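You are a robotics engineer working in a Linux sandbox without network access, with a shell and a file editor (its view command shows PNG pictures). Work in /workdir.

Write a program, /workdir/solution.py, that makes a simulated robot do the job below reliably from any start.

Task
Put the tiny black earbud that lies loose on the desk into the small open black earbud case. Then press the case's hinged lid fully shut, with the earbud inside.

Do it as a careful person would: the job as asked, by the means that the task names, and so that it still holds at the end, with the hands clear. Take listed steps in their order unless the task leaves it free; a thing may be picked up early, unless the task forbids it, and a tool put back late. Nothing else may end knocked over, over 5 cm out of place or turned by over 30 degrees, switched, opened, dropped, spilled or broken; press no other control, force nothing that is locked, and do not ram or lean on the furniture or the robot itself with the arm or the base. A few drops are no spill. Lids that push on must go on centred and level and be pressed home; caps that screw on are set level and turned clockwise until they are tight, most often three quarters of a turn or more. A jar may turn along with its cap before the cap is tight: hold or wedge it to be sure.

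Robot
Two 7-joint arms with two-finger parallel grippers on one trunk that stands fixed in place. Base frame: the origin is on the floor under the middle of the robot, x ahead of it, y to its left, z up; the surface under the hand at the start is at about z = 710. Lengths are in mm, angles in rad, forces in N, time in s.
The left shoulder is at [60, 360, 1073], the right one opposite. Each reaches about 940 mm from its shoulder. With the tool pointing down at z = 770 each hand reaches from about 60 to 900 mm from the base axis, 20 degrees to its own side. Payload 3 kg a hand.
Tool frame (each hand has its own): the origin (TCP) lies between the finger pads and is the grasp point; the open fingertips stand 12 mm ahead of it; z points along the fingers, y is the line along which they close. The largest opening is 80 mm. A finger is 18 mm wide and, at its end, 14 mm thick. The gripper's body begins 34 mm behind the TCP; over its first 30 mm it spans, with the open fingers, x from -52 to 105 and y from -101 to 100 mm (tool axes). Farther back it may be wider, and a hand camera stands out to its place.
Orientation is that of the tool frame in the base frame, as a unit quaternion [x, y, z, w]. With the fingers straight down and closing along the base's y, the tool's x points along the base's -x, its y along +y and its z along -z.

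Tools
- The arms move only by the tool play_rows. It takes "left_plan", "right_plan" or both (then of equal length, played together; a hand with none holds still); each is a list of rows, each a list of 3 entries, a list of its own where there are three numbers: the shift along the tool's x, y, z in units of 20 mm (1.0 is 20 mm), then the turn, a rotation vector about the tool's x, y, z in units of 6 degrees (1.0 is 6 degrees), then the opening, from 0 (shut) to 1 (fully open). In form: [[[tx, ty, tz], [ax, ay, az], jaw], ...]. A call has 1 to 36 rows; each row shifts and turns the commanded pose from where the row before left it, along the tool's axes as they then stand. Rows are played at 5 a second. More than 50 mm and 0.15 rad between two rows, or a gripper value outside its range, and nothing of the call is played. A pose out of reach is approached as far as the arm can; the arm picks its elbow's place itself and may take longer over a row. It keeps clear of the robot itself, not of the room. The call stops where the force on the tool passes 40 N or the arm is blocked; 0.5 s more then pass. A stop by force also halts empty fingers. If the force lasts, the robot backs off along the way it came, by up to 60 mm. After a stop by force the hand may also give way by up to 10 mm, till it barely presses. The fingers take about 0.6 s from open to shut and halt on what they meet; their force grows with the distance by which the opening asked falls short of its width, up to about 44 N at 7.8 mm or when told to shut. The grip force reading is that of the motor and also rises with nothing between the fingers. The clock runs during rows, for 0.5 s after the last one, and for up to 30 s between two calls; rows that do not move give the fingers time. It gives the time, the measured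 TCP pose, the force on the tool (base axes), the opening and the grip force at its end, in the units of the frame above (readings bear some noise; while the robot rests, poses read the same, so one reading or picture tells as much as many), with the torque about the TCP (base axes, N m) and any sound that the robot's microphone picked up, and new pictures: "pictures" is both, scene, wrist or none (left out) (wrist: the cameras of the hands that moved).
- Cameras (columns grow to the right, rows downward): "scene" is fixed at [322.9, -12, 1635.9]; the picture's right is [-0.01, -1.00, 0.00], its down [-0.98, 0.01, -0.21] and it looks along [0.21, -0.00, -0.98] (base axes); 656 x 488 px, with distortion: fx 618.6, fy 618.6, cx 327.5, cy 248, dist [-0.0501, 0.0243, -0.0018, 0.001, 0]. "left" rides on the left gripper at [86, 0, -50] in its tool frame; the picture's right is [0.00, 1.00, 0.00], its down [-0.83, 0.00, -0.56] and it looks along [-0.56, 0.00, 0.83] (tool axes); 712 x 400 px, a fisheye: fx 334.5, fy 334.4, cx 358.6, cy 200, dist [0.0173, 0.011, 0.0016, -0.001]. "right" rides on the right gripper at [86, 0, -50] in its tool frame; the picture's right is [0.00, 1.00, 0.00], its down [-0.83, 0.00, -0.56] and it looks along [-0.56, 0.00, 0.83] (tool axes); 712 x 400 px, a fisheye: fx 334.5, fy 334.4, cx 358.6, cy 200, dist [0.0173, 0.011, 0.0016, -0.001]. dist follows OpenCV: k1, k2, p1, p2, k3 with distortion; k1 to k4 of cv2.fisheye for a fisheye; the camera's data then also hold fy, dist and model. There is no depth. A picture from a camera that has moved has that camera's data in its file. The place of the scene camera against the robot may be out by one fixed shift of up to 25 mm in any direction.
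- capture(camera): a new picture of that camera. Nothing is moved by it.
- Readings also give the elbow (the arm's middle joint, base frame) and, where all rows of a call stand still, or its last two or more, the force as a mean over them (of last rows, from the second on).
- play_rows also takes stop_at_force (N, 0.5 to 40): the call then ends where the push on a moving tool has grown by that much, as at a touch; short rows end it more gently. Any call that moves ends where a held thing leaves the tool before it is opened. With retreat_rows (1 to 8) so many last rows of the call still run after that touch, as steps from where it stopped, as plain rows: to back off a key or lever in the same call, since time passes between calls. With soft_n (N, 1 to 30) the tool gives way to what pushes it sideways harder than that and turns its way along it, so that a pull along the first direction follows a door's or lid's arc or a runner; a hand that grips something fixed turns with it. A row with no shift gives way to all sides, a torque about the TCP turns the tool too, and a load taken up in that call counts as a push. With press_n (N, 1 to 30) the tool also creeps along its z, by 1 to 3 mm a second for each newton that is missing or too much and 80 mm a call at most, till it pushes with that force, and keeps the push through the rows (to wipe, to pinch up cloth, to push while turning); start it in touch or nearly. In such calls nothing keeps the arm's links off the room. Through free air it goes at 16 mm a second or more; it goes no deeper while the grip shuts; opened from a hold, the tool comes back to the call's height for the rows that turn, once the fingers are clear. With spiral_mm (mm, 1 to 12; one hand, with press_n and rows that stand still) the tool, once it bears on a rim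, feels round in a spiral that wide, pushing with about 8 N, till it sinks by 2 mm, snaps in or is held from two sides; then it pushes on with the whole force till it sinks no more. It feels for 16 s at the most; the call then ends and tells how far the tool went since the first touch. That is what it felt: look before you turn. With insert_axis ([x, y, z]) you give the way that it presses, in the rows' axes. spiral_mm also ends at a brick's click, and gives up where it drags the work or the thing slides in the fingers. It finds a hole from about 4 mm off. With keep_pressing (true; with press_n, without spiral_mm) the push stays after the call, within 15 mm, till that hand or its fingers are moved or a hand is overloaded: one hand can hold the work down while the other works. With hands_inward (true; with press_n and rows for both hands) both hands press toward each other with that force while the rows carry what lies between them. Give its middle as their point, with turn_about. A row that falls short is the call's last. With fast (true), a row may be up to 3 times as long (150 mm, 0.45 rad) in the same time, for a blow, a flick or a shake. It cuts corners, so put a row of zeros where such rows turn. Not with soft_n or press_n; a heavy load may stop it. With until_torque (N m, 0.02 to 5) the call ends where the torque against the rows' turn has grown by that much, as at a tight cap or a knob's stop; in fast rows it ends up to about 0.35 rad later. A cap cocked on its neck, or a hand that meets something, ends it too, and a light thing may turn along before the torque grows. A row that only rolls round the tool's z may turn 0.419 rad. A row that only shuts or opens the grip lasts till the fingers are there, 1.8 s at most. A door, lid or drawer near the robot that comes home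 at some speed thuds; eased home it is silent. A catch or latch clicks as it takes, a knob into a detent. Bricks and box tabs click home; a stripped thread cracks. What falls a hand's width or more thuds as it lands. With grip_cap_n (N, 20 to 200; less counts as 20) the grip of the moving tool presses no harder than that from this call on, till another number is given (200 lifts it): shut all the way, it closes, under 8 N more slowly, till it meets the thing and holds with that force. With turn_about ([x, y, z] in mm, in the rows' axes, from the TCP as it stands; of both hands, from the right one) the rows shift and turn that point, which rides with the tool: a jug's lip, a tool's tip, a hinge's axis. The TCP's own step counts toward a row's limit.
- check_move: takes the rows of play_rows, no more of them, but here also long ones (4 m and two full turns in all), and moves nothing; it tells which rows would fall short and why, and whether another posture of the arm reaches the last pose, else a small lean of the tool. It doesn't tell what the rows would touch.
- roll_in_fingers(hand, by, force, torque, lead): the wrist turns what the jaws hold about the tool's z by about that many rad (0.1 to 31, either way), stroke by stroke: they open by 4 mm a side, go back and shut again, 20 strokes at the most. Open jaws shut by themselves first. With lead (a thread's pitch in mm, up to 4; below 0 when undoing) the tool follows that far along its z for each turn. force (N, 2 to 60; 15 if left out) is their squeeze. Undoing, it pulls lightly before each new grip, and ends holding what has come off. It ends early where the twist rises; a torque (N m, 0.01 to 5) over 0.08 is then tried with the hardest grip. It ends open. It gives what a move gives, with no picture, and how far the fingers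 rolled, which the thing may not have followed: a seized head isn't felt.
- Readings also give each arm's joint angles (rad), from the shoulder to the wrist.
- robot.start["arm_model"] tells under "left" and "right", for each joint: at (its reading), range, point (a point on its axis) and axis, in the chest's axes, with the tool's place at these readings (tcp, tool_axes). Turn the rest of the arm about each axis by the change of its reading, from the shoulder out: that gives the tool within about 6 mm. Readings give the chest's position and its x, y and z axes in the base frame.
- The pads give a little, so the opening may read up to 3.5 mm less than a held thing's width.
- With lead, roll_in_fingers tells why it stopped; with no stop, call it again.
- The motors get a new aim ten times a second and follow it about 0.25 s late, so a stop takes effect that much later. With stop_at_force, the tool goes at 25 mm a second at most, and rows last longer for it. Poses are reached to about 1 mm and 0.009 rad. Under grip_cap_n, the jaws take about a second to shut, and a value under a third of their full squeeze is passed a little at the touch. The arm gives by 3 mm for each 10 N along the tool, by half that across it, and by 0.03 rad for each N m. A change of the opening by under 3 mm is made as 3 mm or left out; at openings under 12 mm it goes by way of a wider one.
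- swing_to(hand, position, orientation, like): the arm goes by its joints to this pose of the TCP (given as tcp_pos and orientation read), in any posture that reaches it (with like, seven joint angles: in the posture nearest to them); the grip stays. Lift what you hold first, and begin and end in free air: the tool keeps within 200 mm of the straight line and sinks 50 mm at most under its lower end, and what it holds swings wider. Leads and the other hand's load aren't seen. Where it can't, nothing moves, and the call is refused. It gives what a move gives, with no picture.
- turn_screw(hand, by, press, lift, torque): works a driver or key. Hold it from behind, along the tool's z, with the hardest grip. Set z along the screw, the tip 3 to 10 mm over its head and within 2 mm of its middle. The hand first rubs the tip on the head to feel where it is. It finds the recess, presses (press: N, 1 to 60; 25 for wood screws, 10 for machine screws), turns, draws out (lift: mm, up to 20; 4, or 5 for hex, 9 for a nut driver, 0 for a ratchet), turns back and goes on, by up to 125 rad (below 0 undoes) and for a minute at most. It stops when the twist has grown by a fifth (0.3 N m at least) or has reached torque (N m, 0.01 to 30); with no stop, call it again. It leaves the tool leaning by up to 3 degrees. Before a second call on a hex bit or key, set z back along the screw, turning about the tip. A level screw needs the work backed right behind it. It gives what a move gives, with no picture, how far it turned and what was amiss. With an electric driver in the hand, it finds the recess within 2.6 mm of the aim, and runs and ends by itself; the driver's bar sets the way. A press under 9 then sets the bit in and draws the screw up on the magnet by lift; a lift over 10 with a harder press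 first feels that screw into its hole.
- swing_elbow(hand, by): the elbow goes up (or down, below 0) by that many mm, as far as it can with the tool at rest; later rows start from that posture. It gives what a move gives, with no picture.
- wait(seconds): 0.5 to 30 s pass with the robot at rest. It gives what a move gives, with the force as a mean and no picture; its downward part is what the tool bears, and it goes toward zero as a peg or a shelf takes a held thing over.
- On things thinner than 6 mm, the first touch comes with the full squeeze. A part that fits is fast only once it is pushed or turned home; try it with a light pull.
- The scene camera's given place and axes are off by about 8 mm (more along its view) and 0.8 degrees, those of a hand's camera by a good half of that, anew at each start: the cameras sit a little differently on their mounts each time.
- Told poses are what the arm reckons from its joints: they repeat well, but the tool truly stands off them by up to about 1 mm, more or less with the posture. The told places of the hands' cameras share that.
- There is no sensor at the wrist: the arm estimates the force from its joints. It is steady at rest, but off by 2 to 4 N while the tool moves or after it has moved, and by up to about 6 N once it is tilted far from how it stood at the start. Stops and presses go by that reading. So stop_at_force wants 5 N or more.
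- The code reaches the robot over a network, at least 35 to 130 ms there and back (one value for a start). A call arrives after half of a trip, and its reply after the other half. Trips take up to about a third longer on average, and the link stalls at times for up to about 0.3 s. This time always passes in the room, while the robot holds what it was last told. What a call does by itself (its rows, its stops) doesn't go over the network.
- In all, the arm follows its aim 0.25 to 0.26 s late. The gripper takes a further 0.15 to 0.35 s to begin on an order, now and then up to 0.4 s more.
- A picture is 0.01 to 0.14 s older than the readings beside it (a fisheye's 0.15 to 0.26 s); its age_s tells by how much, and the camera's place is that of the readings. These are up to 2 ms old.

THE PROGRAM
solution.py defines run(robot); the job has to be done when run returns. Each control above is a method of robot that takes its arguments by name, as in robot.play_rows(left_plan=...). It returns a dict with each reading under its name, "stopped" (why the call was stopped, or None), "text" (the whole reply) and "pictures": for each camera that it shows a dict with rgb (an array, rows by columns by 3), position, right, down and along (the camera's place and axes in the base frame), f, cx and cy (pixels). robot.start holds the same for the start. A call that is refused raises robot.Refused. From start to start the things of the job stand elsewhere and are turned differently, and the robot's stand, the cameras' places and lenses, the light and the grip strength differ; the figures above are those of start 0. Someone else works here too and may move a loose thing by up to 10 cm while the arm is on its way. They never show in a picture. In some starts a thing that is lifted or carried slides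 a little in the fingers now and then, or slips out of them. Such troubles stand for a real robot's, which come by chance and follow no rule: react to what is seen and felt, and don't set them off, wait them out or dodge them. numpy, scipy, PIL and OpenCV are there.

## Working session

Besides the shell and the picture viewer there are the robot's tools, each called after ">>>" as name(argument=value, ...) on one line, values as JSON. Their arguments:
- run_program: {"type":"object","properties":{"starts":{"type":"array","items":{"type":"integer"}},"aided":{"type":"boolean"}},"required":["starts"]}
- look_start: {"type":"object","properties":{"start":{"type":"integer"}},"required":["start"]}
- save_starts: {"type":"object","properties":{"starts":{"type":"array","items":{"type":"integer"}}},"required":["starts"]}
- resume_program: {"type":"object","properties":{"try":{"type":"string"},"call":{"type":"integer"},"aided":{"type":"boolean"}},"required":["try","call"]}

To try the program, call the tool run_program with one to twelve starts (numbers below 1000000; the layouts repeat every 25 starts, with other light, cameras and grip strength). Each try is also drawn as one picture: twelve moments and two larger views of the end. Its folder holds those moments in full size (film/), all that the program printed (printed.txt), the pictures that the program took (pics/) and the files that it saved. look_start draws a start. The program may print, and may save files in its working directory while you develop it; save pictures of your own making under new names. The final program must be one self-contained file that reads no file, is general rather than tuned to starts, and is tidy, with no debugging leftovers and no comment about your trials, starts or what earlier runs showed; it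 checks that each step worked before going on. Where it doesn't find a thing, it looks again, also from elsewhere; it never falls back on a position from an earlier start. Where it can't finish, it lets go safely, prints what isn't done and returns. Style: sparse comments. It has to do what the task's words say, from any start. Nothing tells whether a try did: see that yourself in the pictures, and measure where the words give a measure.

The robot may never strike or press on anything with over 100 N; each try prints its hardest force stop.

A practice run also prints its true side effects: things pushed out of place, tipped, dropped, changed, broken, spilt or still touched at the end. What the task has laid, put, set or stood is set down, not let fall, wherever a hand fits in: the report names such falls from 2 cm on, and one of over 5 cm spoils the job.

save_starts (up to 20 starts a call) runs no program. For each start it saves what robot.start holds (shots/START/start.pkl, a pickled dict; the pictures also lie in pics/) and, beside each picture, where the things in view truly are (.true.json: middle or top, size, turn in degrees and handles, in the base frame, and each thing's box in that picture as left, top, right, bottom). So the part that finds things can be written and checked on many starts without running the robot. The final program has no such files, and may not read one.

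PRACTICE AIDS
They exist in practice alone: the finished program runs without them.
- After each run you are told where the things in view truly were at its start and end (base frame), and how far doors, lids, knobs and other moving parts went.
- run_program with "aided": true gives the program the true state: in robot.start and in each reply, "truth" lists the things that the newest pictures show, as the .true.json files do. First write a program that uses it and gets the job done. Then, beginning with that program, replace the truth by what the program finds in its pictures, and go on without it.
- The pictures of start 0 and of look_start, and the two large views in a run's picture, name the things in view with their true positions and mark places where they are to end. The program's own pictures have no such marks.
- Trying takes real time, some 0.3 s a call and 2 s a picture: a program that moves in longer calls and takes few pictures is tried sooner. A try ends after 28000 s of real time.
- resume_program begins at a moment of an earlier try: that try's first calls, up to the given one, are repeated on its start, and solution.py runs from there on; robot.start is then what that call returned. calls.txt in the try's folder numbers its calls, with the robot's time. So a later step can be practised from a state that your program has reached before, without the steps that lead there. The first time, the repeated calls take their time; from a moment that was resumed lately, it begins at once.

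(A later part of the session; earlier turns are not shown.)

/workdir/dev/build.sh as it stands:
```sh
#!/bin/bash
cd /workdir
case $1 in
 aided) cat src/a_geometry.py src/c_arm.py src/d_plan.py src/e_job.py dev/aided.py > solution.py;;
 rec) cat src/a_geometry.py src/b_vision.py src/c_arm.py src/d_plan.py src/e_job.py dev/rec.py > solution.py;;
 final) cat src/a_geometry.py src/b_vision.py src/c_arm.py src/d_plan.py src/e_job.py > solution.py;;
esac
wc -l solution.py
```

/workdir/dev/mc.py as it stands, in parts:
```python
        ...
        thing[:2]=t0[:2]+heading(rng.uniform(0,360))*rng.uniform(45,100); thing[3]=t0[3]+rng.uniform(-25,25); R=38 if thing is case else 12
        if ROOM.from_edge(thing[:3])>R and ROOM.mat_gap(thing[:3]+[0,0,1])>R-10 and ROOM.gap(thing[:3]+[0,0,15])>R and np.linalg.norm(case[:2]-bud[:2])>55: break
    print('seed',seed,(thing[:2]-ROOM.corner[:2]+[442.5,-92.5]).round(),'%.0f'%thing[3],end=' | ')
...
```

```bash
cd /workdir/dev; sed -i 's/if ROOM.from_edge(thing\[:3\])>R and ROOM.mat_gap(thing\[:3\]+\[0,0,1\])>R-10 and ROOM.gap(thing\[:3\]+\[0,0,15\])>R/if ROOM.from_edge(thing[:3])>R and ROOM.mat_gap(thing[:3]+[0,0,1])>R-10 and ROOM.gap(thing[None,:3]+[0,0,15])[0]>R/' mc.py; export OMP_NUM_THREADS=1; cd /workdir; (python dev/mc.py 0 50 > /tmp/mc0.txt 2>&1 &) ; (python dev/mc.py 50 100 > /tmp/mc1.txt 2>&1 &) ; sleep 120; cat /tmp/mc0.txt /tmp/mc1.txt; cat dev/sim.py; cat dev/rec.py; dev/build.sh rec
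```

```text
seed 0 [520. -60.] 110 | 0 ok room 20 j 0.34 rows 343 laden 31 z47 stray 0.00 t22 grip[p0 r26 o46 d1] put[p0 r21 fall3 tilt0] shut[p0 r49] shut[p0 r63] put[p-6 r23]
seed 50 [549.  84.] 128 | 0 ok room 9 j 0.11 rows 369 laden 65 z57 stray 0.70 t29 draw[p30 r9 90mm] grip[p0 r26 o46 d1] LAY grip[p24 r46 o46 d0] put[p24 r16 fall31 tilt0] shut[p36 r27] shut[p36 r24] hand is not drawn back.
"""Offline run of the job on a kinematic stand-in: python sim.py 0 1 2 ..."""
from fake import *
OFF={0:(0,0),1:(0,0),2:(-50,-50),3:(0,50),4:(50,-50),5:(300,0),6:(0,50),7:(0,50),8:(50,0),9:(-100,0),10:(-50,0),11:(0,0),12:(-50,-50),13:(-50,50),14:(-250,-50),15:(-100,-100),16:(100,0),17:(-200,0),18:(0,50),19:(-200,100),20:(0,50),21:(-200,0),22:(-50,50),23:(0,0),24:(0,-50)}
S=load(['src/a_geometry.py','src/b_vision.py','src/c_arm.py','src/d_plan.py','src/e_job.py']); globals().update({k:v for k,v in S.items() if k not in('load','__name__')})
np.set_printoptions(suppress=True,precision=1,linewidth=200)
ROOM=Room(np.zeros(4)); S['askew']=lambda *a:0
class Bot(Fake):
    def play_rows(s,left_plan=None,right_plan=None,**kw):
        h='left' if left_plan else 'right'; a=s.arms[h]; p,R=s.pose[h]; q=np.array([s.state[h+'_joint angles']],float)
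        for t,w,jaw in left_plan or right_plan:
            assert np.linalg.norm(t)*20<=50 and np.radians(np.linalg.norm(w)*6)<=.15,(t,w)
            s.rows+=1; p=p+R@t*20; R=R@Rot.from_rotvec(np.array(w)*6,degrees=True).as_matrix()
            for _ in range(3):
                tcp,ax,P,A=a.chain(q); J=np.concatenate([np.cross(A,tcp-P)/1000,A],-1)[:,0].T
                q=q+np.linalg.pinv(J)@np.r_[(p-tcp[0])/1000,Rot.from_matrix(R@ax[0].T).as_rotvec()]
            s.margin=min(s.margin,np.minimum(q-a.limits[:,0],a.limits[:,1]-q).min())
            width=jaw*80 or (s.held if s.job.arm.squeezing else 0); s.state[h+'_width']=width
            s.trace.append((h,np.r_[p,np.degrees(np.arctan2(-R[0,1],R[1,1])),np.degrees(np.arctan2(R[2,0],-R[2,2])),width],s.job.grip is not None))
        s.pose[h]=p,R; s.state.update({h+'_tcp_pos':p,h+'_orientation':Rot.from_matrix(R).as_quat(),h+'_joint angles':q[0]})
        return dict(s.reply(),text='heard: click' if s.job.case is not None and s.job.case[4]<=UPRIGHT else '')
class Sim(Job):
    def find_desk(s):
        for arm in s.arms: arm.move(arm.home,step=35)
        s.arm.move(s.FIRST_LOOKS[0],step=35); s.room=ROOM
    def calibrate(s):
        if not s.arm.calibrated:
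            list(itertools.islice(s.tour(s.overviews()),2)); s.arm.calibrated=True; s.search(None)
    def look(s): return None
    def search(s,views):
        if s.bud is not None and s.picks: s.bud[3]=s.bud[3]
        if s.case is None: s.case,s.bud=s.truth; s.home=s.case.copy() if s.first is None else s.first
        if getattr(s,"released",0) or getattr(s,"delivered",0): s.stowed=True
        s.unsure=set()
    def confirm(s,thing): return np.zeros(3)
    def feel(s,pose): return 0.
    def lay_down(s): s.notes.append('LAY'); return Job.lay_down(s)
    def approach(s,what,thing,*a):
        s.robot.held=35 if 'back' in what else 15
        r=Job.approach(s,what,thing,*a); g=r[0][1]; name=what.split()[0]
        room=least(s.room.gap,HAND,between(r[0],5)).min()
        s.notes.append('%s%s[p%.0f r%.0f%s]'%(name,'L'*(s.arm.side=='left'),g[4],room,' fall%.0f tilt%.0f'%(placed(held_bud(s.grip[0]),g)[:,2].min()-s.case[2]-CASE_FLOOR,g[4]-s.grip[0]) if what=='put the earbud in' else ' o%.0f d%.0f'%(g[5],wrap(g[3]-s.bud[3],90)) if name=='grip' else ' %.0fmm'%np.linalg.norm(r[0][2,:2]-g[:2]) if name=='draw' else ''))
        return r
def make(n):
    st,T=layout(n); r=Bot(S,st,T); job=r.job=Sim(r); job.notes=[]; job.first=None; ROOM.corner=np.array([442.5+OFF[n%25][0],-92.5+OFF[n%25][1],710,0.])
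    c,b=T['earbud case'],T['earbud']; job.truth=np.array([*c['centre'][:2],710,c['yaw'],100.]),np.array([*b['centre'][:2],710,b['yaw']],float); return r,job
def report(n,r,job):
    t=time.time(); job.work(); job.leave(); P=np.array([p for h,p,_ in r.trace]); Z=[p[2]-710 for _,p,l in r.trace if l]
    print(n,'FAIL' if job.left_to_do() else 'ok','room %.0f'%least(ROOM.gap,HAND,P).min(),'j %.2f'%r.margin,'rows',r.rows,'laden',len(Z),'z%.0f'%max(Z or [0]),'stray %.2f'%stray(job.case,job.home),'t%.0f'%(time.time()-t),*job.notes,flush=True)
if __name__=='__main__':
    for n in map(int,sys.argv[1:]): report(n,*make(n))


# ---- dev: recording
import pickle, time
LOG = []
def dbg(*a):
    with open('dbg.txt', 'a') as f: print(*a, file=f)
np.set_printoptions(suppress=True, precision=2, linewidth=200)
def spy(name):
    f = globals()[name]
    def g(*a, **k):
        r = f(*a, **k); dbg('    ', name, len(LOG) - 1, r); return r
    globals()[name] = g
for n in ('find_case', 'find_bud', 'slip', 'filled', 'askew', 'calibrate'): spy(n)
class Tap:
    def __init__(s, robot): s.r, s.start, s.Refused, s.n, s.last = robot, robot.start, robot.Refused, 0, None
    def __getattr__(s, name):
        def call(**k):
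            s.n += 1; r = s.last = getattr(s.r, name)(**k)
            if r.get('stopped'): dbg('    STOP', s.n, r['stopped'], '|', r['text'][:400].replace('\n', ' / '))
            for l in r['text'].splitlines():
                if l.startswith('heard'): dbg('    ', l)
            return r
        return call
_look, _next, _go, _feel = Job.look, Job.next_step, Job.go, Job.feel
def look(self):
    v = _look(self); r = self.robot.last; T = {t['name']: t for t in r.get('truth') or []}
    LOG.append(dict(tag=self.step, cam=self.arm.side, pic=r['pictures'][self.arm.side], read={k: v for k, v in self.arm.reply.items() if k not in ('pictures', 'arm_model', 'truth')},
                    known={k: T.get(k) for k in ('earbud', 'earbud case', 'earbud case lid')}, corner=self.room and self.room.corner, laden=self.grip is not None, mount=self.arm.mount.copy(),
                    case=None if self.case is None else self.case.copy(), bud=None if self.bud is None else self.bud.copy()))
    if 'earbud case' in T and 'earbud case lid' in T: dbg('     truth', T['earbud case']['centre'], T['earbud case']['yaw'], T['earbud case lid']['now'], T.get('earbud', {}).get('centre'), T.get('earbud', {}).get('yaw'))
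    return v
def next_step(self):
    s = _next(self); self.step = s and s.__name__; dbg(self.step, 'call', self.robot.n, 'cpu %.0f' % time.process_time(), self.room and self.room.corner if self.step == 'calibrate' else ''); return s
def go(self, ranked):
    e = _go(self, ranked); dbg('   go', self.arm.side, e and ('%.0f' % e[0], e[1][-1].round(0))); return e
def feel(self, pose):
    r = _feel(self, pose); dbg('     feel %.1f' % r); return r
Job.look, Job.next_step, Job.go, Job.feel = look, next_step, go, feel
_play = Arm.play; MIC = {}; MOVES = []
def play(self, poses, hold=0, **o):
    p0 = self.pose.copy(); j0 = self.read('joint angles')
    try: return _play(self, poses, hold, **o)
    finally:
        MOVES.append(dict(n=self.robot.n, side=self.side, poses=np.array([p0, *poses]), j0=j0, j1=self.read('joint angles'), f=self.read('ft_force'), step=JOB[0].step, corner=JOB[0].room and JOB[0].room.corner))
        if WATCH and self.robot.start.get('truth') and JOB[0].room and least(JOB[0].room.gap, HAND, between(MOVES[-1]['poses'], 10)).min(initial=99) < 30:
            T = self.robot.r.capture(camera='scene').get('truth') or []
            now = {t['name']: t['now'] for t in T if t['name'].startswith('microphone') and 'now' in t}
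            if any(abs(v - MIC.get(k, 0)) > 0.05 for k, v in now.items()): dbg('    MIC move', len(MOVES) - 1, now, MOVES[-1]['f'])
            MIC.update(now)
Arm.play = play; JOB = []; WATCH = True
_init = Job.__init__
def init(self, robot): JOB.append(self); self.step = None; _init(self, robot)
Job.__init__ = init
_run = run
def run(robot):
    try: _run(Tap(robot))
    finally: pickle.dump(LOG, open('log.pkl', 'wb')); pickle.dump(MOVES, open('moves.pkl', 'wb'))
1534 solution.py
```

>>> run_program(starts=[102,100,103,106,108,125,126,127], aided=true)

```text
start 102: the program ran to its end; ended at 217 s after 131 calls; force stops 0; side effects: none; picture: runs/027_start102/film.png
truly, at the start (base frame, mm): earbud middle [449.0, 42.0, 716.0], turned 146.0 degrees; earbud case middle [613.0, -41.0, 720.0], turned 7.0 degrees; earbud case lid middle [610.0, -14.0, 747.0], turned to 100.0 degrees (shut 0.0, open 100.0); microphone forearm middle [606.0, 190.0, 884.0], turned to -0.0 degrees (shut -40.0, open 60.0); microphone arm middle [535.0, 196.0, 813.0], turned to 0.0 degrees (shut -50.0, open 15.0); headset middle [600.0, 335.0, 801.0], turned -90.0 degrees; microphone mute button middle [521.0, 91.0, 893.0], slid to -0.0 (shut 0.0, open 2.0); microphone middle [514.0, 74.0, 860.0], turned to -0.0 degrees (shut -10.0, open 45.0); brown phone middle [757.0, -209.0, 828.0], turned 1.0 degrees; left ctrl key middle [506.0, -346.0, 729.0], slid to -0.0 (shut 0.0, open 3.0); caps key middle [544.0, -351.0, 731.0], slid to -0.0 (shut 0.0, open 3.0); tab key middle [563.0, -348.0, 732.0], slid to -0.0 (shut 0.0, open 3.0); tick key middle [582.0, -343.0, 733.0], slid to -0.0 (shut 0.0, open 3.0); left shift key middle [525.0, -355.0, 730.0],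 slid to -0.0 (shut 0.0, open 3.0); esc key middle [601.0, -343.0, 734.0], slid to -0.0 (shut 0.0, open 3.0); one key middle [582.0, -362.0, 733.0], slid to -0.0 (shut 0.0, open 3.0)
truly, at the end (base frame, mm): earbud middle [603.0, 7.0, 720.0], turned -172.0 degrees; earbud case middle [605.0, 0.0, 720.0], turned 8.0 degrees; earbud case lid middle [605.0, 0.0, 736.0], turned to -0.0 degrees (shut 0.0, open 100.0); aluminium wrist rest middle [443.0, -490.0, 722.0], turned -90.0 degrees; space key middle [506.0, -465.0, 729.0], slid to -0.0 (shut 0.0, open 3.0); left alt key middle [506.0, -393.0, 729.0], slid to -0.0 (shut 0.0, open 3.0); v key middle [525.0, -443.0, 730.0], slid to -0.0 (shut 0.0, open 3.0); c key middle [525.0, -424.0, 730.0], slid to -0.0 (shut 0.0, open 3.0); b key middle [525.0, -462.0, 730.0], slid to -0.0 (shut 0.0, open 3.0); sys key middle [506.0, -370.0, 729.0], slid to -0.0 (shut 0.0, open 3.0); x key middle [525.0, -405.0, 730.0], slid to -0.0 (shut 0.0, open 3.0); n key middle [525.0, -481.0, 730.0], slid to -0.0 (shut 0.0, open 3.0); z key middle [525.0, -386.0, 730.0], slid to -0.0 (shut 0.0, open 3.0); m key middle [525.0, -500.0, 730.0], slid to -0.0 (shut 0.0, open 3.0); right alt key middle [506.0, -533.0, 729.0], slid to -0.0 (shut 0.0, open 3.0); f key middle [544.0, -434.0, 731.0], slid to -0.0 (shut 0.0, open 3.0)
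truly, parts that move: earbud case lid turns from 0 (shut) to 100 (open) degrees: 100 at the start, -0 to 100 on the way, -0 at the end; microphone forearm turns from -40 (shut) to 60 (open) degrees: -0 at the start, -0 to -0 on the way, -0 at the end; microphone arm turns from -50 (shut) to 15 (open) degrees: 0 at the start, 0 to 0 on the way, 0 at the end; microphone mute button slides from 0 (shut) to 2 (open) mm: -0 at the start, -0 to -0 on the way, -0 at the end; microphone turns from -10 (shut) to 45 (open) degrees: -0 at the start, -0 to -0 on the way, -0 at the end; left ctrl key slides from 0 (shut) to 3 (open) mm: -0 at the start, -0 to -0 on the way, -0 at the end; caps key slides from 0 (shut) to 3 (open) mm: -0 at the start, -0 to -0 on the way, -0 at the end; tab key slides from 0 (shut) to 3 (open) mm: -0 at the start, -0 to -0 on the way, -0 at the end
Trying again: the case is not seen where it was.
Done: the earbud is in the case and the lid is shut.

start 100: the program ran to its end; ended at 122 s after 70 calls; force stops 0; side effects: none; picture: runs/027_start100/film.png
truly, at the start (base frame, mm): earbud middle [641.0, -9.0, 716.0], turned -13.0 degrees; earbud case middle [559.0, -15.0, 720.0], turned 133.0 degrees; earbud case lid middle [539.0, -34.0, 747.0], turned to 100.0 degrees (shut 0.0, open 100.0); microphone forearm middle [656.0, 240.0, 884.0], turned to -0.0 degrees (shut -40.0, open 60.0); microphone mute button middle [571.0, 140.0, 893.0], slid to -0.0 (shut 0.0, open 2.0); microphone arm middle [585.0, 246.0, 813.0], turned to 0.0 degrees (shut -50.0, open 15.0); microphone middle [564.0, 124.0, 860.0], turned to -0.0 degrees (shut -10.0, open 45.0); headset middle [650.0, 385.0, 801.0], turned -90.0 degrees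; left ctrl key middle [556.0, -296.0, 729.0], slid to -0.0 (shut 0.0, open 3.0); sys key middle [556.0, -320.0, 729.0], slid to -0.0 (shut 0.0, open 3.0); left shift key middle [575.0, -305.0, 730.0], slid to -0.0 (shut 0.0, open 3.0); left alt key middle [556.0, -343.0, 729.0], slid to -0.0 (shut 0.0, open 3.0); caps key middle [594.0, -301.0, 731.0], slid to -0.0 (shut 0.0, open 3.0); z key middle [575.0, -336.0, 730.0], slid to -0.0 (shut 0.0, open 3.0); a key middle [594.0, -327.0, 731.0], slid to -0.0 (shut 0.0, open 3.0); x key middle [575.0, -355.0, 730.0], slid to -0.0 (shut 0.0, open 3.0)
truly, at the end (base frame, mm): earbud case middle [550.0, -23.0, 720.0], turned 141.0 degrees; earbud case lid middle [550.0, -23.0, 736.0], turned to -0.0 degrees (shut 0.0, open 100.0); aluminium wrist rest middle [493.0, -440.0, 722.0], turned -90.0 degrees; microphone arm middle [585.0, 246.0, 813.0], turned to 0.0 degrees (shut -50.0, open 15.0); microphone forearm middle [656.0, 240.0, 884.0], turned to -0.0 degrees (shut -40.0, open 60.0); space key middle [556.0, -415.0, 729.0], slid to -0.0 (shut 0.0, open 3.0); right alt key middle [556.0, -484.0, 729.0], slid to -0.0 (shut 0.0, open 3.0); fn key middle [556.0, -503.0, 729.0], slid to -0.0 (shut 0.0, open 3.0); microphone mute button middle [571.0, 140.0, 893.0], slid to -0.0 (shut 0.0, open 2.0); n key middle [575.0, -431.0, 730.0], slid to -0.0 (shut 0.0, open 3.0); m key middle [575.0, -450.0, 730.0], slid to -0.0 (shut 0.0, open 3.0); b key middle [575.0, -412.0, 730.0], slid to -0.0 (shut 0.0, open 3.0); right ctrl key middle [556.0, -522.0, 729.0], slid to -0.0 (shut 0.0, open 3.0); comma key middle [575.0, -469.0, 730.0], slid to -0.0 (shut 0.0, open 3.0); v key middle [575.0, -393.0, 730.0], slid to -0.0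 (shut 0.0, open 3.0); dot key middle [575.0, -488.0, 730.0], slid to -0.0 (shut 0.0, open 3.0)
truly, parts that move: earbud case lid turns from 0 (shut) to 100 (open) degrees: 100 at the start, -0 to 100 on the way, -0 at the end; microphone forearm turns from -40 (shut) to 60 (open) degrees: -0 at the start, -0 to -0 on the way, -0 at the end; microphone mute button slides from 0 (shut) to 2 (open) mm: -0 at the start, -0 to -0 on the way, -0 at the end; microphone arm turns from -50 (shut) to 15 (open) degrees: 0 at the start, 0 to 0 on the way, 0 at the end; microphone turns from -10 (shut) to 45 (open) degrees: -0 at the start, -0 to -0 on the way, -0 at the end; left ctrl key slides from 0 (shut) to 3 (open) mm: -0 at the start, -0 to -0 on the way, -0 at the end; sys key slides from 0 (shut) to 3 (open) mm: -0 at the start, -0 to -0 on the way, -0 at the end; left shift key slides from 0 (shut) to 3 (open) mm: -0 at the start, -0 to -0 on the way, -0 at the end
Done: the earbud is in the case and the lid is shut.

start 103: the program ran to its end; ended at 121 s after 75 calls; force stops 0; side effects: none; picture: runs/027_start103/film.png
truly, at the start (base frame, mm): earbud middle [568.0, 4.0, 716.0], turned -78.0 degrees; earbud case middle [483.0, 115.0, 720.0], turned 179.0 degrees; earbud case lid middle [482.0, 87.0, 747.0], turned to 100.0 degrees (shut 0.0, open 100.0); microphone mute button middle [571.0, 190.0, 893.0], slid to -0.0 (shut 0.0, open 2.0); microphone middle [564.0, 174.0, 860.0], turned to -0.0 degrees (shut -10.0, open 45.0); brown phone middle [807.0, -109.0, 828.0], turned 1.0 degrees; microphone arm middle [585.0, 296.0, 813.0], turned to 0.0 degrees (shut -50.0, open 15.0); microphone forearm middle [656.0, 290.0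, 884.0], turned to -0.0 degrees (shut -40.0, open 60.0); esc key middle [651.0, -244.0, 734.0], slid to -0.0 (shut 0.0, open 3.0); tick key middle [632.0, -244.0, 733.0], slid to -0.0 (shut 0.0, open 3.0); function one key middle [651.0, -263.0, 734.0], slid to -0.0 (shut 0.0, open 3.0); tab key middle [613.0, -248.0, 732.0], slid to -0.0 (shut 0.0, open 3.0); one key middle [632.0, -263.0, 733.0], slid to -0.0 (shut 0.0, open 3.0); function two key middle [651.0, -282.0, 734.0], slid to -0.0 (shut 0.0, open 3.0); caps key middle [594.0, -251.0, 731.0], slid to -0.0 (shut 0.0, open 3.0); two key middle [632.0, -282.0, 733.0], slid to -0.0 (shut 0.0, open 3.0)
truly, at the end (base frame, mm): earbud middle [470.0, 97.0, 720.0], turned -81.0 degrees; earbud case middle [482.0, 104.0, 720.0], turned -174.0 degrees; earbud case lid middle [482.0, 104.0, 736.0], turned to -0.0 degrees (shut 0.0, open 100.0); microphone arm middle [585.0, 296.0, 813.0], turned to 0.0 degrees (shut -50.0, open 15.0); microphone mute button middle [571.0, 190.0, 893.0], slid to -0.0 (shut 0.0, open 2.0); microphone forearm middle [656.0, 290.0, 884.0], turned to -0.0 degrees (shut -40.0, open 60.0); aluminium wrist rest middle [493.0, -390.0, 722.0], turned -90.0 degrees; microphone middle [564.0, 174.0, 860.0], turned to -0.0 degrees (shut -10.0, open 45.0); right alt key middle [556.0, -434.0, 729.0], slid to -0.0 (shut 0.0, open 3.0); fn key middle [556.0, -453.0, 729.0], slid to -0.0 (shut 0.0, open 3.0); right ctrl key middle [556.0, -472.0, 729.0], slid to -0.0 (shut 0.0, open 3.0); left key middle [556.0, -491.0, 729.0], slid to -0.0 (shut 0.0, open 3.0); down key middle [556.0, -510.0, 729.0], slid to -0.0 (shut 0.0, open 3.0); space key middle [556.0, -365.0, 729.0], slid to -0.0 (shut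 0.0, open 3.0); dot key middle [575.0, -438.0, 730.0], slid to -0.0 (shut 0.0, open 3.0); slash key middle [575.0, -457.0, 730.0], slid to -0.0 (shut 0.0, open 3.0)
truly, parts that move: earbud case lid turns from 0 (shut) to 100 (open) degrees: 100 at the start, -0 to 100 on the way, -0 at the end; microphone mute button slides from 0 (shut) to 2 (open) mm: -0 at the start, -0 to -0 on the way, -0 at the end; microphone turns from -10 (shut) to 45 (open) degrees: -0 at the start, -0 to -0 on the way, -0 at the end; microphone arm turns from -50 (shut) to 15 (open) degrees: 0 at the start, 0 to 0 on the way, 0 at the end; microphone forearm turns from -40 (shut) to 60 (open) degrees: -0 at the start, -0 to -0 on the way, -0 at the end; esc key slides from 0 (shut) to 3 (open) mm: -0 at the start, -0 to -0 on the way, -0 at the end; tick key slides from 0 (shut) to 3 (open) mm: -0 at the start, -0 to -0 on the way, -0 at the end; function one key slides from 0 (shut) to 3 (open) mm: -0 at the start, -0 to -0 on the way, -0 at the end
Done: the earbud is in the case and the lid is shut.

start 106: the program ran to its end; ended at 161 s after 101 calls; force stops 0; side effects: none; picture: runs/027_start106/film.png
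truly, at the start (base frame, mm): earbud middle [524.0, 9.0, 716.0], turned 24.0 degrees; earbud case middle [476.0, 72.0, 720.0], turned 16.0 degrees; earbud case lid middle [469.0, 98.0, 747.0], turned to 100.0 degrees (shut 0.0, open 100.0); microphone mute button middle [571.0, 190.0, 893.0], slid to -0.0 (shut 0.0, open 2.0); microphone forearm middle [656.0, 290.0, 884.0], turned to -0.0 degrees (shut -40.0, open 60.0); microphone middle [564.0, 174.0, 860.0], turned to -0.0 degrees (shut -10.0, open 45.0); microphone arm middle [585.0, 296.0, 813.0], turned to 0.0 degrees (shut -50.0, open 15.0); brown phone middle [807.0, -109.0, 828.0], turned 1.0 degrees; esc key middle [651.0, -244.0, 734.0], slid to -0.0 (shut 0.0, open 3.0); tick key middle [632.0, -244.0, 733.0], slid to -0.0 (shut 0.0, open 3.0); function one key middle [651.0, -263.0, 734.0], slid to -0.0 (shut 0.0, open 3.0); tab key middle [613.0, -248.0, 732.0], slid to -0.0 (shut 0.0, open 3.0); one key middle [632.0, -263.0, 733.0], slid to -0.0 (shut 0.0, open 3.0); caps key middle [594.0, -251.0, 731.0], slid to -0.0 (shut 0.0, open 3.0); function two key middle [651.0, -282.0, 734.0], slid to -0.0 (shut 0.0, open 3.0); headset middle [650.0, 435.0, 801.0], turned -90.0 degrees
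truly, at the end (base frame, mm): earbud middle [471.0, 91.0, 720.0], turned 6.0 degrees; earbud case middle [472.0, 84.0, 720.0], turned 6.0 degrees; earbud case lid middle [472.0, 84.0, 736.0], turned to -0.0 degrees (shut 0.0, open 100.0); microphone arm middle [585.0, 296.0, 813.0], turned to 0.0 degrees (shut -50.0, open 15.0); microphone mute button middle [571.0, 190.0, 893.0], slid to -0.0 (shut 0.0, open 2.0); microphone forearm middle [656.0, 290.0, 884.0], turned to -0.0 degrees (shut -40.0, open 60.0); aluminium wrist rest middle [493.0, -390.0, 722.0], turned -90.0 degrees; microphone middle [564.0, 174.0, 860.0], turned to -0.0 degrees (shut -10.0, open 45.0); right alt key middle [556.0, -434.0, 729.0], slid to -0.0 (shut 0.0, open 3.0); fn key middle [556.0, -453.0, 729.0], slid to -0.0 (shut 0.0, open 3.0); right ctrl key middle [556.0, -472.0, 729.0], slid to -0.0 (shut 0.0, open 3.0); left key middle [556.0, -491.0, 729.0], slid to -0.0 (shut 0.0, open 3.0); down key middle [556.0, -510.0, 729.0], slid to -0.0 (shut 0.0, open 3.0); space key middle [556.0, -365.0, 729.0], slid to -0.0 (shut 0.0, open 3.0); dot key middle [575.0, -438.0, 730.0], slid to -0.0 (shut 0.0, open 3.0); slash key middle [575.0, -457.0, 730.0], slid to -0.0 (shut 0.0, open 3.0)
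truly, parts that move: earbud case lid turns from 0 (shut) to 100 (open) degrees: 100 at the start, -0 to 100 on the way, -0 at the end; microphone mute button slides from 0 (shut) to 2 (open) mm: -0 at the start, -0 to -0 on the way, -0 at the end; microphone forearm turns from -40 (shut) to 60 (open) degrees: -0 at the start, -0 to -0 on the way, -0 at the end; microphone turns from -10 (shut) to 45 (open) degrees: -0 at the start, -0 to -0 on the way, -0 at the end; microphone arm turns from -50 (shut) to 15 (open) degrees: 0 at the start, 0 to 0 on the way, 0 at the end; esc key slides from 0 (shut) to 3 (open) mm: -0 at the start, -0 to -0 on the way, -0 at the end; tick key slides from 0 (shut) to 3 (open) mm: -0 at the start, -0 to -0 on the way, -0 at the end; function one key slides from 0 (shut) to 3 (open) mm: -0 at the start, -0 to -0 on the way, -0 at the end
Done: the earbud is in the case and the lid is shut.

start 108: the program ran to its end; ended at 241 s after 117 calls; force stops 0; side effects: none; picture: runs/027_start108/film.png
truly, at the start (base frame, mm): earbud middle [696.0, -9.0, 716.0], turned -33.0 degrees; earbud case middle [595.0, 70.0, 720.0], turned 139.0 degrees; earbud case lid middle [577.0, 49.0, 747.0], turned to 100.0 degrees (shut 0.0, open 100.0); microphone mute button middle [621.0, 140.0, 893.0], slid to -0.0 (shut 0.0, open 2.0); microphone arm middle [635.0, 246.0, 813.0], turned to 0.0 degrees (shut -50.0, open 15.0); microphone middle [614.0, 124.0, 860.0], turned to -0.0 degrees (shut -10.0, open 45.0); microphone forearm middle [706.0, 240.0, 884.0], turned to -0.0 degrees (shut -40.0, open 60.0); headset middle [700.0, 385.0, 801.0], turned -90.0 degrees; left ctrl key middle [606.0, -296.0, 729.0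], slid to -0.0 (shut 0.0, open 3.0); left shift key middle [625.0, -306.0, 730.0], slid to -0.0 (shut 0.0, open 3.0); caps key middle [644.0, -301.0, 731.0], slid to -0.0 (shut 0.0, open 3.0); tab key middle [663.0, -298.0, 732.0], slid to -0.0 (shut 0.0, open 3.0); brown phone middle [857.0, -159.0, 828.0], turned 1.0 degrees; sys key middle [606.0, -320.0, 729.0], slid to -0.0 (shut 0.0, open 3.0); tick key middle [682.0, -294.0, 733.0], slid to -0.0 (shut 0.0, open 3.0); a key middle [644.0, -327.0, 731.0], slid to -0.0 (shut 0.0, open 3.0)
truly, at the end (base frame, mm): earbud case middle [562.0, 55.0, 720.0], turned 158.0 degrees; earbud case lid middle [562.0, 55.0, 736.0], turned to -0.0 degrees (shut 0.0, open 100.0); aluminium wrist rest middle [543.0, -440.0, 722.0], turned -90.0 degrees; microphone arm middle [635.0, 246.0, 813.0], turned to 0.0 degrees (shut -50.0, open 15.0); space key middle [606.0, -415.0, 729.0], slid to -0.0 (shut 0.0, open 3.0); right alt key middle [606.0, -484.0, 729.0], slid to -0.0 (shut 0.0, open 3.0); fn key middle [606.0, -503.0, 729.0], slid to -0.0 (shut 0.0, open 3.0); right ctrl key middle [606.0, -522.0, 729.0], slid to -0.0 (shut 0.0, open 3.0); microphone mute button middle [621.0, 140.0, 893.0], slid to -0.0 (shut 0.0, open 2.0); microphone forearm middle [706.0, 240.0, 884.0], turned to -0.0 degrees (shut -40.0, open 60.0); n key middle [625.0, -431.0, 730.0], slid to -0.0 (shut 0.0, open 3.0); m key middle [625.0, -450.0, 730.0], slid to -0.0 (shut 0.0, open 3.0); b key middle [625.0, -412.0, 730.0], slid to -0.0 (shut 0.0, open 3.0); comma key middle [625.0, -469.0, 730.0], slid to -0.0 (shut 0.0, open 3.0); left alt key middle [606.0, -343.0, 729.0], slid to -0.0 (shut 0.0, open 3.0); v key middle [625.0, -393.0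, 730.0], slid to -0.0 (shut 0.0, open 3.0)
truly, parts that move: earbud case lid turns from 0 (shut) to 100 (open) degrees: 100 at the start, -0 to 100 on the way, -0 at the end; microphone mute button slides from 0 (shut) to 2 (open) mm: -0 at the start, -0 to -0 on the way, -0 at the end; microphone arm turns from -50 (shut) to 15 (open) degrees: 0 at the start, 0 to 0 on the way, 0 at the end; microphone turns from -10 (shut) to 45 (open) degrees: -0 at the start, -0 to -0 on the way, -0 at the end; microphone forearm turns from -40 (shut) to 60 (open) degrees: -0 at the start, -0 to -0 on the way, -0 at the end; left ctrl key slides from 0 (shut) to 3 (open) mm: -0 at the start, -0 to -0 on the way, -0 at the end; left shift key slides from 0 (shut) to 3 (open) mm: -0 at the start, -0 to -0 on the way, -0 at the end; caps key slides from 0 (shut) to 3 (open) mm: -0 at the start, -0 to -0 on the way, -0 at the end
Trying again: the case is not seen where it was.
Done: the earbud is in the case and the lid is shut.

start 125: the program ran to its end; ended at 122 s after 72 calls; force stops 0; side effects: none; picture: runs/027_start125/film.png
truly, at the start (base frame, mm): earbud middle [641.0, -9.0, 716.0], turned -13.0 degrees; earbud case middle [559.0, -15.0, 720.0], turned 133.0 degrees; earbud case lid middle [539.0, -34.0, 747.0], turned to 100.0 degrees (shut 0.0, open 100.0); microphone mute button middle [571.0, 140.0, 893.0], slid to -0.0 (shut 0.0, open 2.0); microphone middle [564.0, 124.0, 860.0], turned to -0.0 degrees (shut -10.0, open 45.0); microphone forearm middle [656.0, 240.0, 884.0], turned to -0.0 degrees (shut -40.0, open 60.0); microphone arm middle [585.0, 246.0, 813.0], turned to 0.0 degrees (shut -50.0, open 15.0); headset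 middle [650.0, 385.0, 801.0], turned -90.0 degrees; caps key middle [594.0, -301.0, 731.0], slid to -0.0 (shut 0.0, open 3.0); a key middle [594.0, -327.0, 731.0], slid to -0.0 (shut 0.0, open 3.0); left shift key middle [575.0, -305.0, 730.0], slid to -0.0 (shut 0.0, open 3.0); tab key middle [613.0, -298.0, 732.0], slid to -0.0 (shut 0.0, open 3.0); q key middle [613.0, -322.0, 732.0], slid to -0.0 (shut 0.0, open 3.0); z key middle [575.0, -336.0, 730.0], slid to -0.0 (shut 0.0, open 3.0); one key middle [632.0, -313.0, 733.0], slid to -0.0 (shut 0.0, open 3.0); s key middle [594.0, -346.0, 731.0], slid to -0.0 (shut 0.0, open 3.0)
truly, at the end (base frame, mm): earbud case middle [555.0, -19.0, 720.0], turned 128.0 degrees; earbud case lid middle [555.0, -19.0, 736.0], turned to -0.0 degrees (shut 0.0, open 100.0); aluminium wrist rest middle [493.0, -440.0, 722.0], turned -90.0 degrees; microphone arm middle [585.0, 246.0, 813.0], turned to 0.0 degrees (shut -50.0, open 15.0); microphone forearm middle [656.0, 240.0, 884.0], turned to -0.0 degrees (shut -40.0, open 60.0); space key middle [556.0, -415.0, 729.0], slid to -0.0 (shut 0.0, open 3.0); right alt key middle [556.0, -484.0, 729.0], slid to -0.0 (shut 0.0, open 3.0); fn key middle [556.0, -503.0, 729.0], slid to -0.0 (shut 0.0, open 3.0); microphone mute button middle [571.0, 140.0, 893.0], slid to -0.0 (shut 0.0, open 2.0); n key middle [575.0, -431.0, 730.0], slid to -0.0 (shut 0.0, open 3.0); m key middle [575.0, -450.0, 730.0], slid to -0.0 (shut 0.0, open 3.0); b key middle [575.0, -412.0, 730.0], slid to -0.0 (shut 0.0, open 3.0); right ctrl key middle [556.0, -522.0, 729.0], slid to -0.0 (shut 0.0, open 3.0); comma key middle [575.0, -469.0, 730.0], slid to -0.0 (shut 0.0, open 3.0); v key middle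 [575.0, -393.0, 730.0], slid to -0.0 (shut 0.0, open 3.0); dot key middle [575.0, -488.0, 730.0], slid to -0.0 (shut 0.0, open 3.0)
truly, parts that move: earbud case lid turns from 0 (shut) to 100 (open) degrees: 100 at the start, -0 to 100 on the way, -0 at the end; microphone mute button slides from 0 (shut) to 2 (open) mm: -0 at the start, -0 to -0 on the way, -0 at the end; microphone turns from -10 (shut) to 45 (open) degrees: -0 at the start, -0 to -0 on the way, -0 at the end; microphone forearm turns from -40 (shut) to 60 (open) degrees: -0 at the start, -0 to -0 on the way, -0 at the end; microphone arm turns from -50 (shut) to 15 (open) degrees: 0 at the start, 0 to 0 on the way, 0 at the end; caps key slides from 0 (shut) to 3 (open) mm: -0 at the start, -0 to -0 on the way, -0 at the end; a key slides from 0 (shut) to 3 (open) mm: -0 at the start, -0 to -0 on the way, -0 at the end; left shift key slides from 0 (shut) to 3 (open) mm: -0 at the start, -0 to -0 on the way, -0 at the end
Done: the earbud is in the case and the lid is shut.

start 126: the program ran to its end; ended at 231 s after 108 calls; force stops 0; side effects: none; picture: runs/027_start126/film.png
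truly, at the start (base frame, mm): earbud middle [608.0, -72.0, 716.0], turned 69.0 degrees; earbud case middle [518.0, 112.0, 720.0], turned 79.0 degrees; earbud case lid middle [491.0, 117.0, 747.0], turned to 100.0 degrees (shut 0.0, open 100.0); microphone forearm middle [656.0, 240.0, 884.0], turned to -0.0 degrees (shut -40.0, open 60.0); headset middle [650.0, 385.0, 801.0], turned -90.0 degrees; microphone arm middle [585.0, 246.0, 813.0], turned to 0.0 degrees (shut -50.0, open 15.0); microphone mute button middle [571.0, 140.0, 893.0], slid to -0.0 (shut 0.0, open 2.0); brown phone middle [807.0, -159.0, 828.0], turned 1.0 degrees; esc key middle [651.0, -294.0, 734.0], slid to -0.0 (shut 0.0, open 3.0); microphone middle [564.0, 124.0, 860.0], turned to -0.0 degrees (shut -10.0, open 45.0); tick key middle [632.0, -294.0, 733.0], slid to -0.0 (shut 0.0, open 3.0); tab key middle [613.0, -298.0, 732.0], slid to -0.0 (shut 0.0, open 3.0); function one key middle [651.0, -313.0, 734.0], slid to -0.0 (shut 0.0, open 3.0); one key middle [632.0, -313.0, 733.0], slid to -0.0 (shut 0.0, open 3.0); caps key middle [594.0, -301.0, 731.0], slid to -0.0 (shut 0.0, open 3.0); q key middle [613.0, -322.0, 732.0], slid to -0.0 (shut 0.0, open 3.0)
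truly, at the end (base frame, mm): earbud case middle [482.0, 113.0, 720.0], turned 69.0 degrees; earbud case lid middle [482.0, 113.0, 736.0], turned to -0.0 degrees (shut 0.0, open 100.0); aluminium wrist rest middle [493.0, -440.0, 722.0], turned -90.0 degrees; microphone arm middle [585.0, 246.0, 813.0], turned to 0.0 degrees (shut -50.0, open 15.0); microphone forearm middle [656.0, 240.0, 884.0], turned to -0.0 degrees (shut -40.0, open 60.0); space key middle [556.0, -415.0, 729.0], slid to -0.0 (shut 0.0, open 3.0); right alt key middle [556.0, -484.0, 729.0], slid to -0.0 (shut 0.0, open 3.0); fn key middle [556.0, -503.0, 729.0], slid to -0.0 (shut 0.0, open 3.0); n key middle [575.0, -431.0, 730.0], slid to -0.0 (shut 0.0, open 3.0); m key middle [575.0, -450.0, 730.0], slid to -0.0 (shut 0.0, open 3.0); microphone mute button middle [571.0, 140.0, 893.0], slid to -0.0 (shut 0.0, open 2.0); right ctrl key middle [556.0, -522.0, 729.0], slid to -0.0 (shut 0.0, open 3.0); b key middle [575.0, -412.0, 730.0], slid to -0.0 (shut 0.0, open 3.0); comma key middle [575.0, -469.0, 730.0], slid to -0.0 (shut 0.0, open 3.0); v key middle [575.0, -393.0, 730.0], slid to -0.0 (shut 0.0, open 3.0); dot key middle [575.0, -488.0, 730.0], slid to -0.0 (shut 0.0, open 3.0)
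truly, parts that move: earbud case lid turns from 0 (shut) to 100 (open) degrees: 100 at the start, -0 to 100 on the way, -0 at the end; microphone forearm turns from -40 (shut) to 60 (open) degrees: -0 at the start, -0 to -0 on the way, -0 at the end; microphone arm turns from -50 (shut) to 15 (open) degrees: 0 at the start, 0 to 0 on the way, 0 at the end; microphone mute button slides from 0 (shut) to 2 (open) mm: -0 at the start, -0 to -0 on the way, -0 at the end; esc key slides from 0 (shut) to 3 (open) mm: -0 at the start, -0 to -0 on the way, -0 at the end; microphone turns from -10 (shut) to 45 (open) degrees: -0 at the start, -0 to -0 on the way, -0 at the end; tick key slides from 0 (shut) to 3 (open) mm: -0 at the start, -0 to -0 on the way, -0 at the end; tab key slides from 0 (shut) to 3 (open) mm: -0 at the start, -0 to -0 on the way, -0 at the end
Done: the earbud is in the case and the lid is shut.

start 127: the program ran to its end; ended at 180 s after 106 calls; force stops 0; side effects: none; picture: runs/027_start127/film.png
truly, at the start (base frame, mm): earbud middle [449.0, 42.0, 716.0], turned 146.0 degrees; earbud case middle [613.0, -41.0, 720.0], turned 7.0 degrees; earbud case lid middle [610.0, -14.0, 747.0], turned to 100.0 degrees (shut 0.0, open 100.0); microphone mute button middle [521.0, 90.0, 893.0], slid to -0.0 (shut 0.0, open 2.0); microphone forearm middle [606.0, 190.0, 884.0], turned to -0.0 degrees (shut -40.0, open 60.0); microphone middle [514.0, 74.0, 860.0], turned to -0.0 degrees (shut -10.0, open 45.0); microphone arm middle [535.0, 196.0, 813.0], turned to 0.0 degrees (shut -50.0, open 15.0); brown phone middle [757.0, -209.0, 828.0], turned 1.0 degrees; headset middle [600.0, 335.0, 801.0], turned -90.0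 degrees; tick key middle [582.0, -344.0, 733.0], slid to -0.0 (shut 0.0, open 3.0); esc key middle [601.0, -344.0, 734.0], slid to -0.0 (shut 0.0, open 3.0); tab key middle [563.0, -348.0, 732.0], slid to -0.0 (shut 0.0, open 3.0); caps key middle [544.0, -351.0, 731.0], slid to -0.0 (shut 0.0, open 3.0); one key middle [582.0, -363.0, 733.0], slid to -0.0 (shut 0.0, open 3.0); function one key middle [601.0, -363.0, 734.0], slid to -0.0 (shut 0.0, open 3.0); left shift key middle [525.0, -355.0, 730.0], slid to -0.0 (shut 0.0, open 3.0)
truly, at the end (base frame, mm): earbud middle [586.0, -35.0, 721.0], turned 8.0 degrees; earbud case middle [587.0, -31.0, 720.0], turned 7.0 degrees; earbud case lid middle [587.0, -31.0, 736.0], turned to -0.0 degrees (shut 0.0, open 100.0); aluminium wrist rest middle [443.0, -490.0, 722.0], turned -90.0 degrees; space key middle [506.0, -465.0, 729.0], slid to -0.0 (shut 0.0, open 3.0); left alt key middle [506.0, -393.0, 729.0], slid to -0.0 (shut 0.0, open 3.0); v key middle [525.0, -443.0, 730.0], slid to -0.0 (shut 0.0, open 3.0); c key middle [525.0, -424.0, 730.0], slid to -0.0 (shut 0.0, open 3.0); b key middle [525.0, -462.0, 730.0], slid to -0.0 (shut 0.0, open 3.0); sys key middle [506.0, -370.0, 729.0], slid to -0.0 (shut 0.0, open 3.0); x key middle [525.0, -405.0, 730.0], slid to -0.0 (shut 0.0, open 3.0); n key middle [525.0, -481.0, 730.0], slid to -0.0 (shut 0.0, open 3.0); z key middle [525.0, -386.0, 730.0], slid to -0.0 (shut 0.0, open 3.0); m key middle [525.0, -500.0, 730.0], slid to -0.0 (shut 0.0, open 3.0); right alt key middle [506.0, -534.0, 729.0], slid to -0.0 (shut 0.0, open 3.0); left ctrl key middle [506.0, -346.0, 729.0], slid to -0.0 (shut 0.0, open 3.0)
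truly, parts that move: earbud case lid turns from 0 (shut) to 100 (open) degrees: 100 at the start, -0 to 100 on the way, -0 at the end; microphone mute button slides from 0 (shut) to 2 (open) mm: -0 at the start, -0 to -0 on the way, -0 at the end; microphone forearm turns from -40 (shut) to 60 (open) degrees: -0 at the start, -0 to -0 on the way, -0 at the end; microphone turns from -10 (shut) to 45 (open) degrees: -0 at the start, -0 to -0 on the way, -0 at the end; microphone arm turns from -50 (shut) to 15 (open) degrees: 0 at the start, 0 to 0 on the way, 0 at the end; tick key slides from 0 (shut) to 3 (open) mm: -0 at the start, -0 to -0 on the way, -0 at the end; esc key slides from 0 (shut) to 3 (open) mm: -0 at the start, -0 to -0 on the way, -0 at the end; tab key slides from 0 (shut) to 3 (open) mm: -0 at the start, -0 to -0 on the way, -0 at the end
Done: the earbud is in the case and the lid is shut.
```

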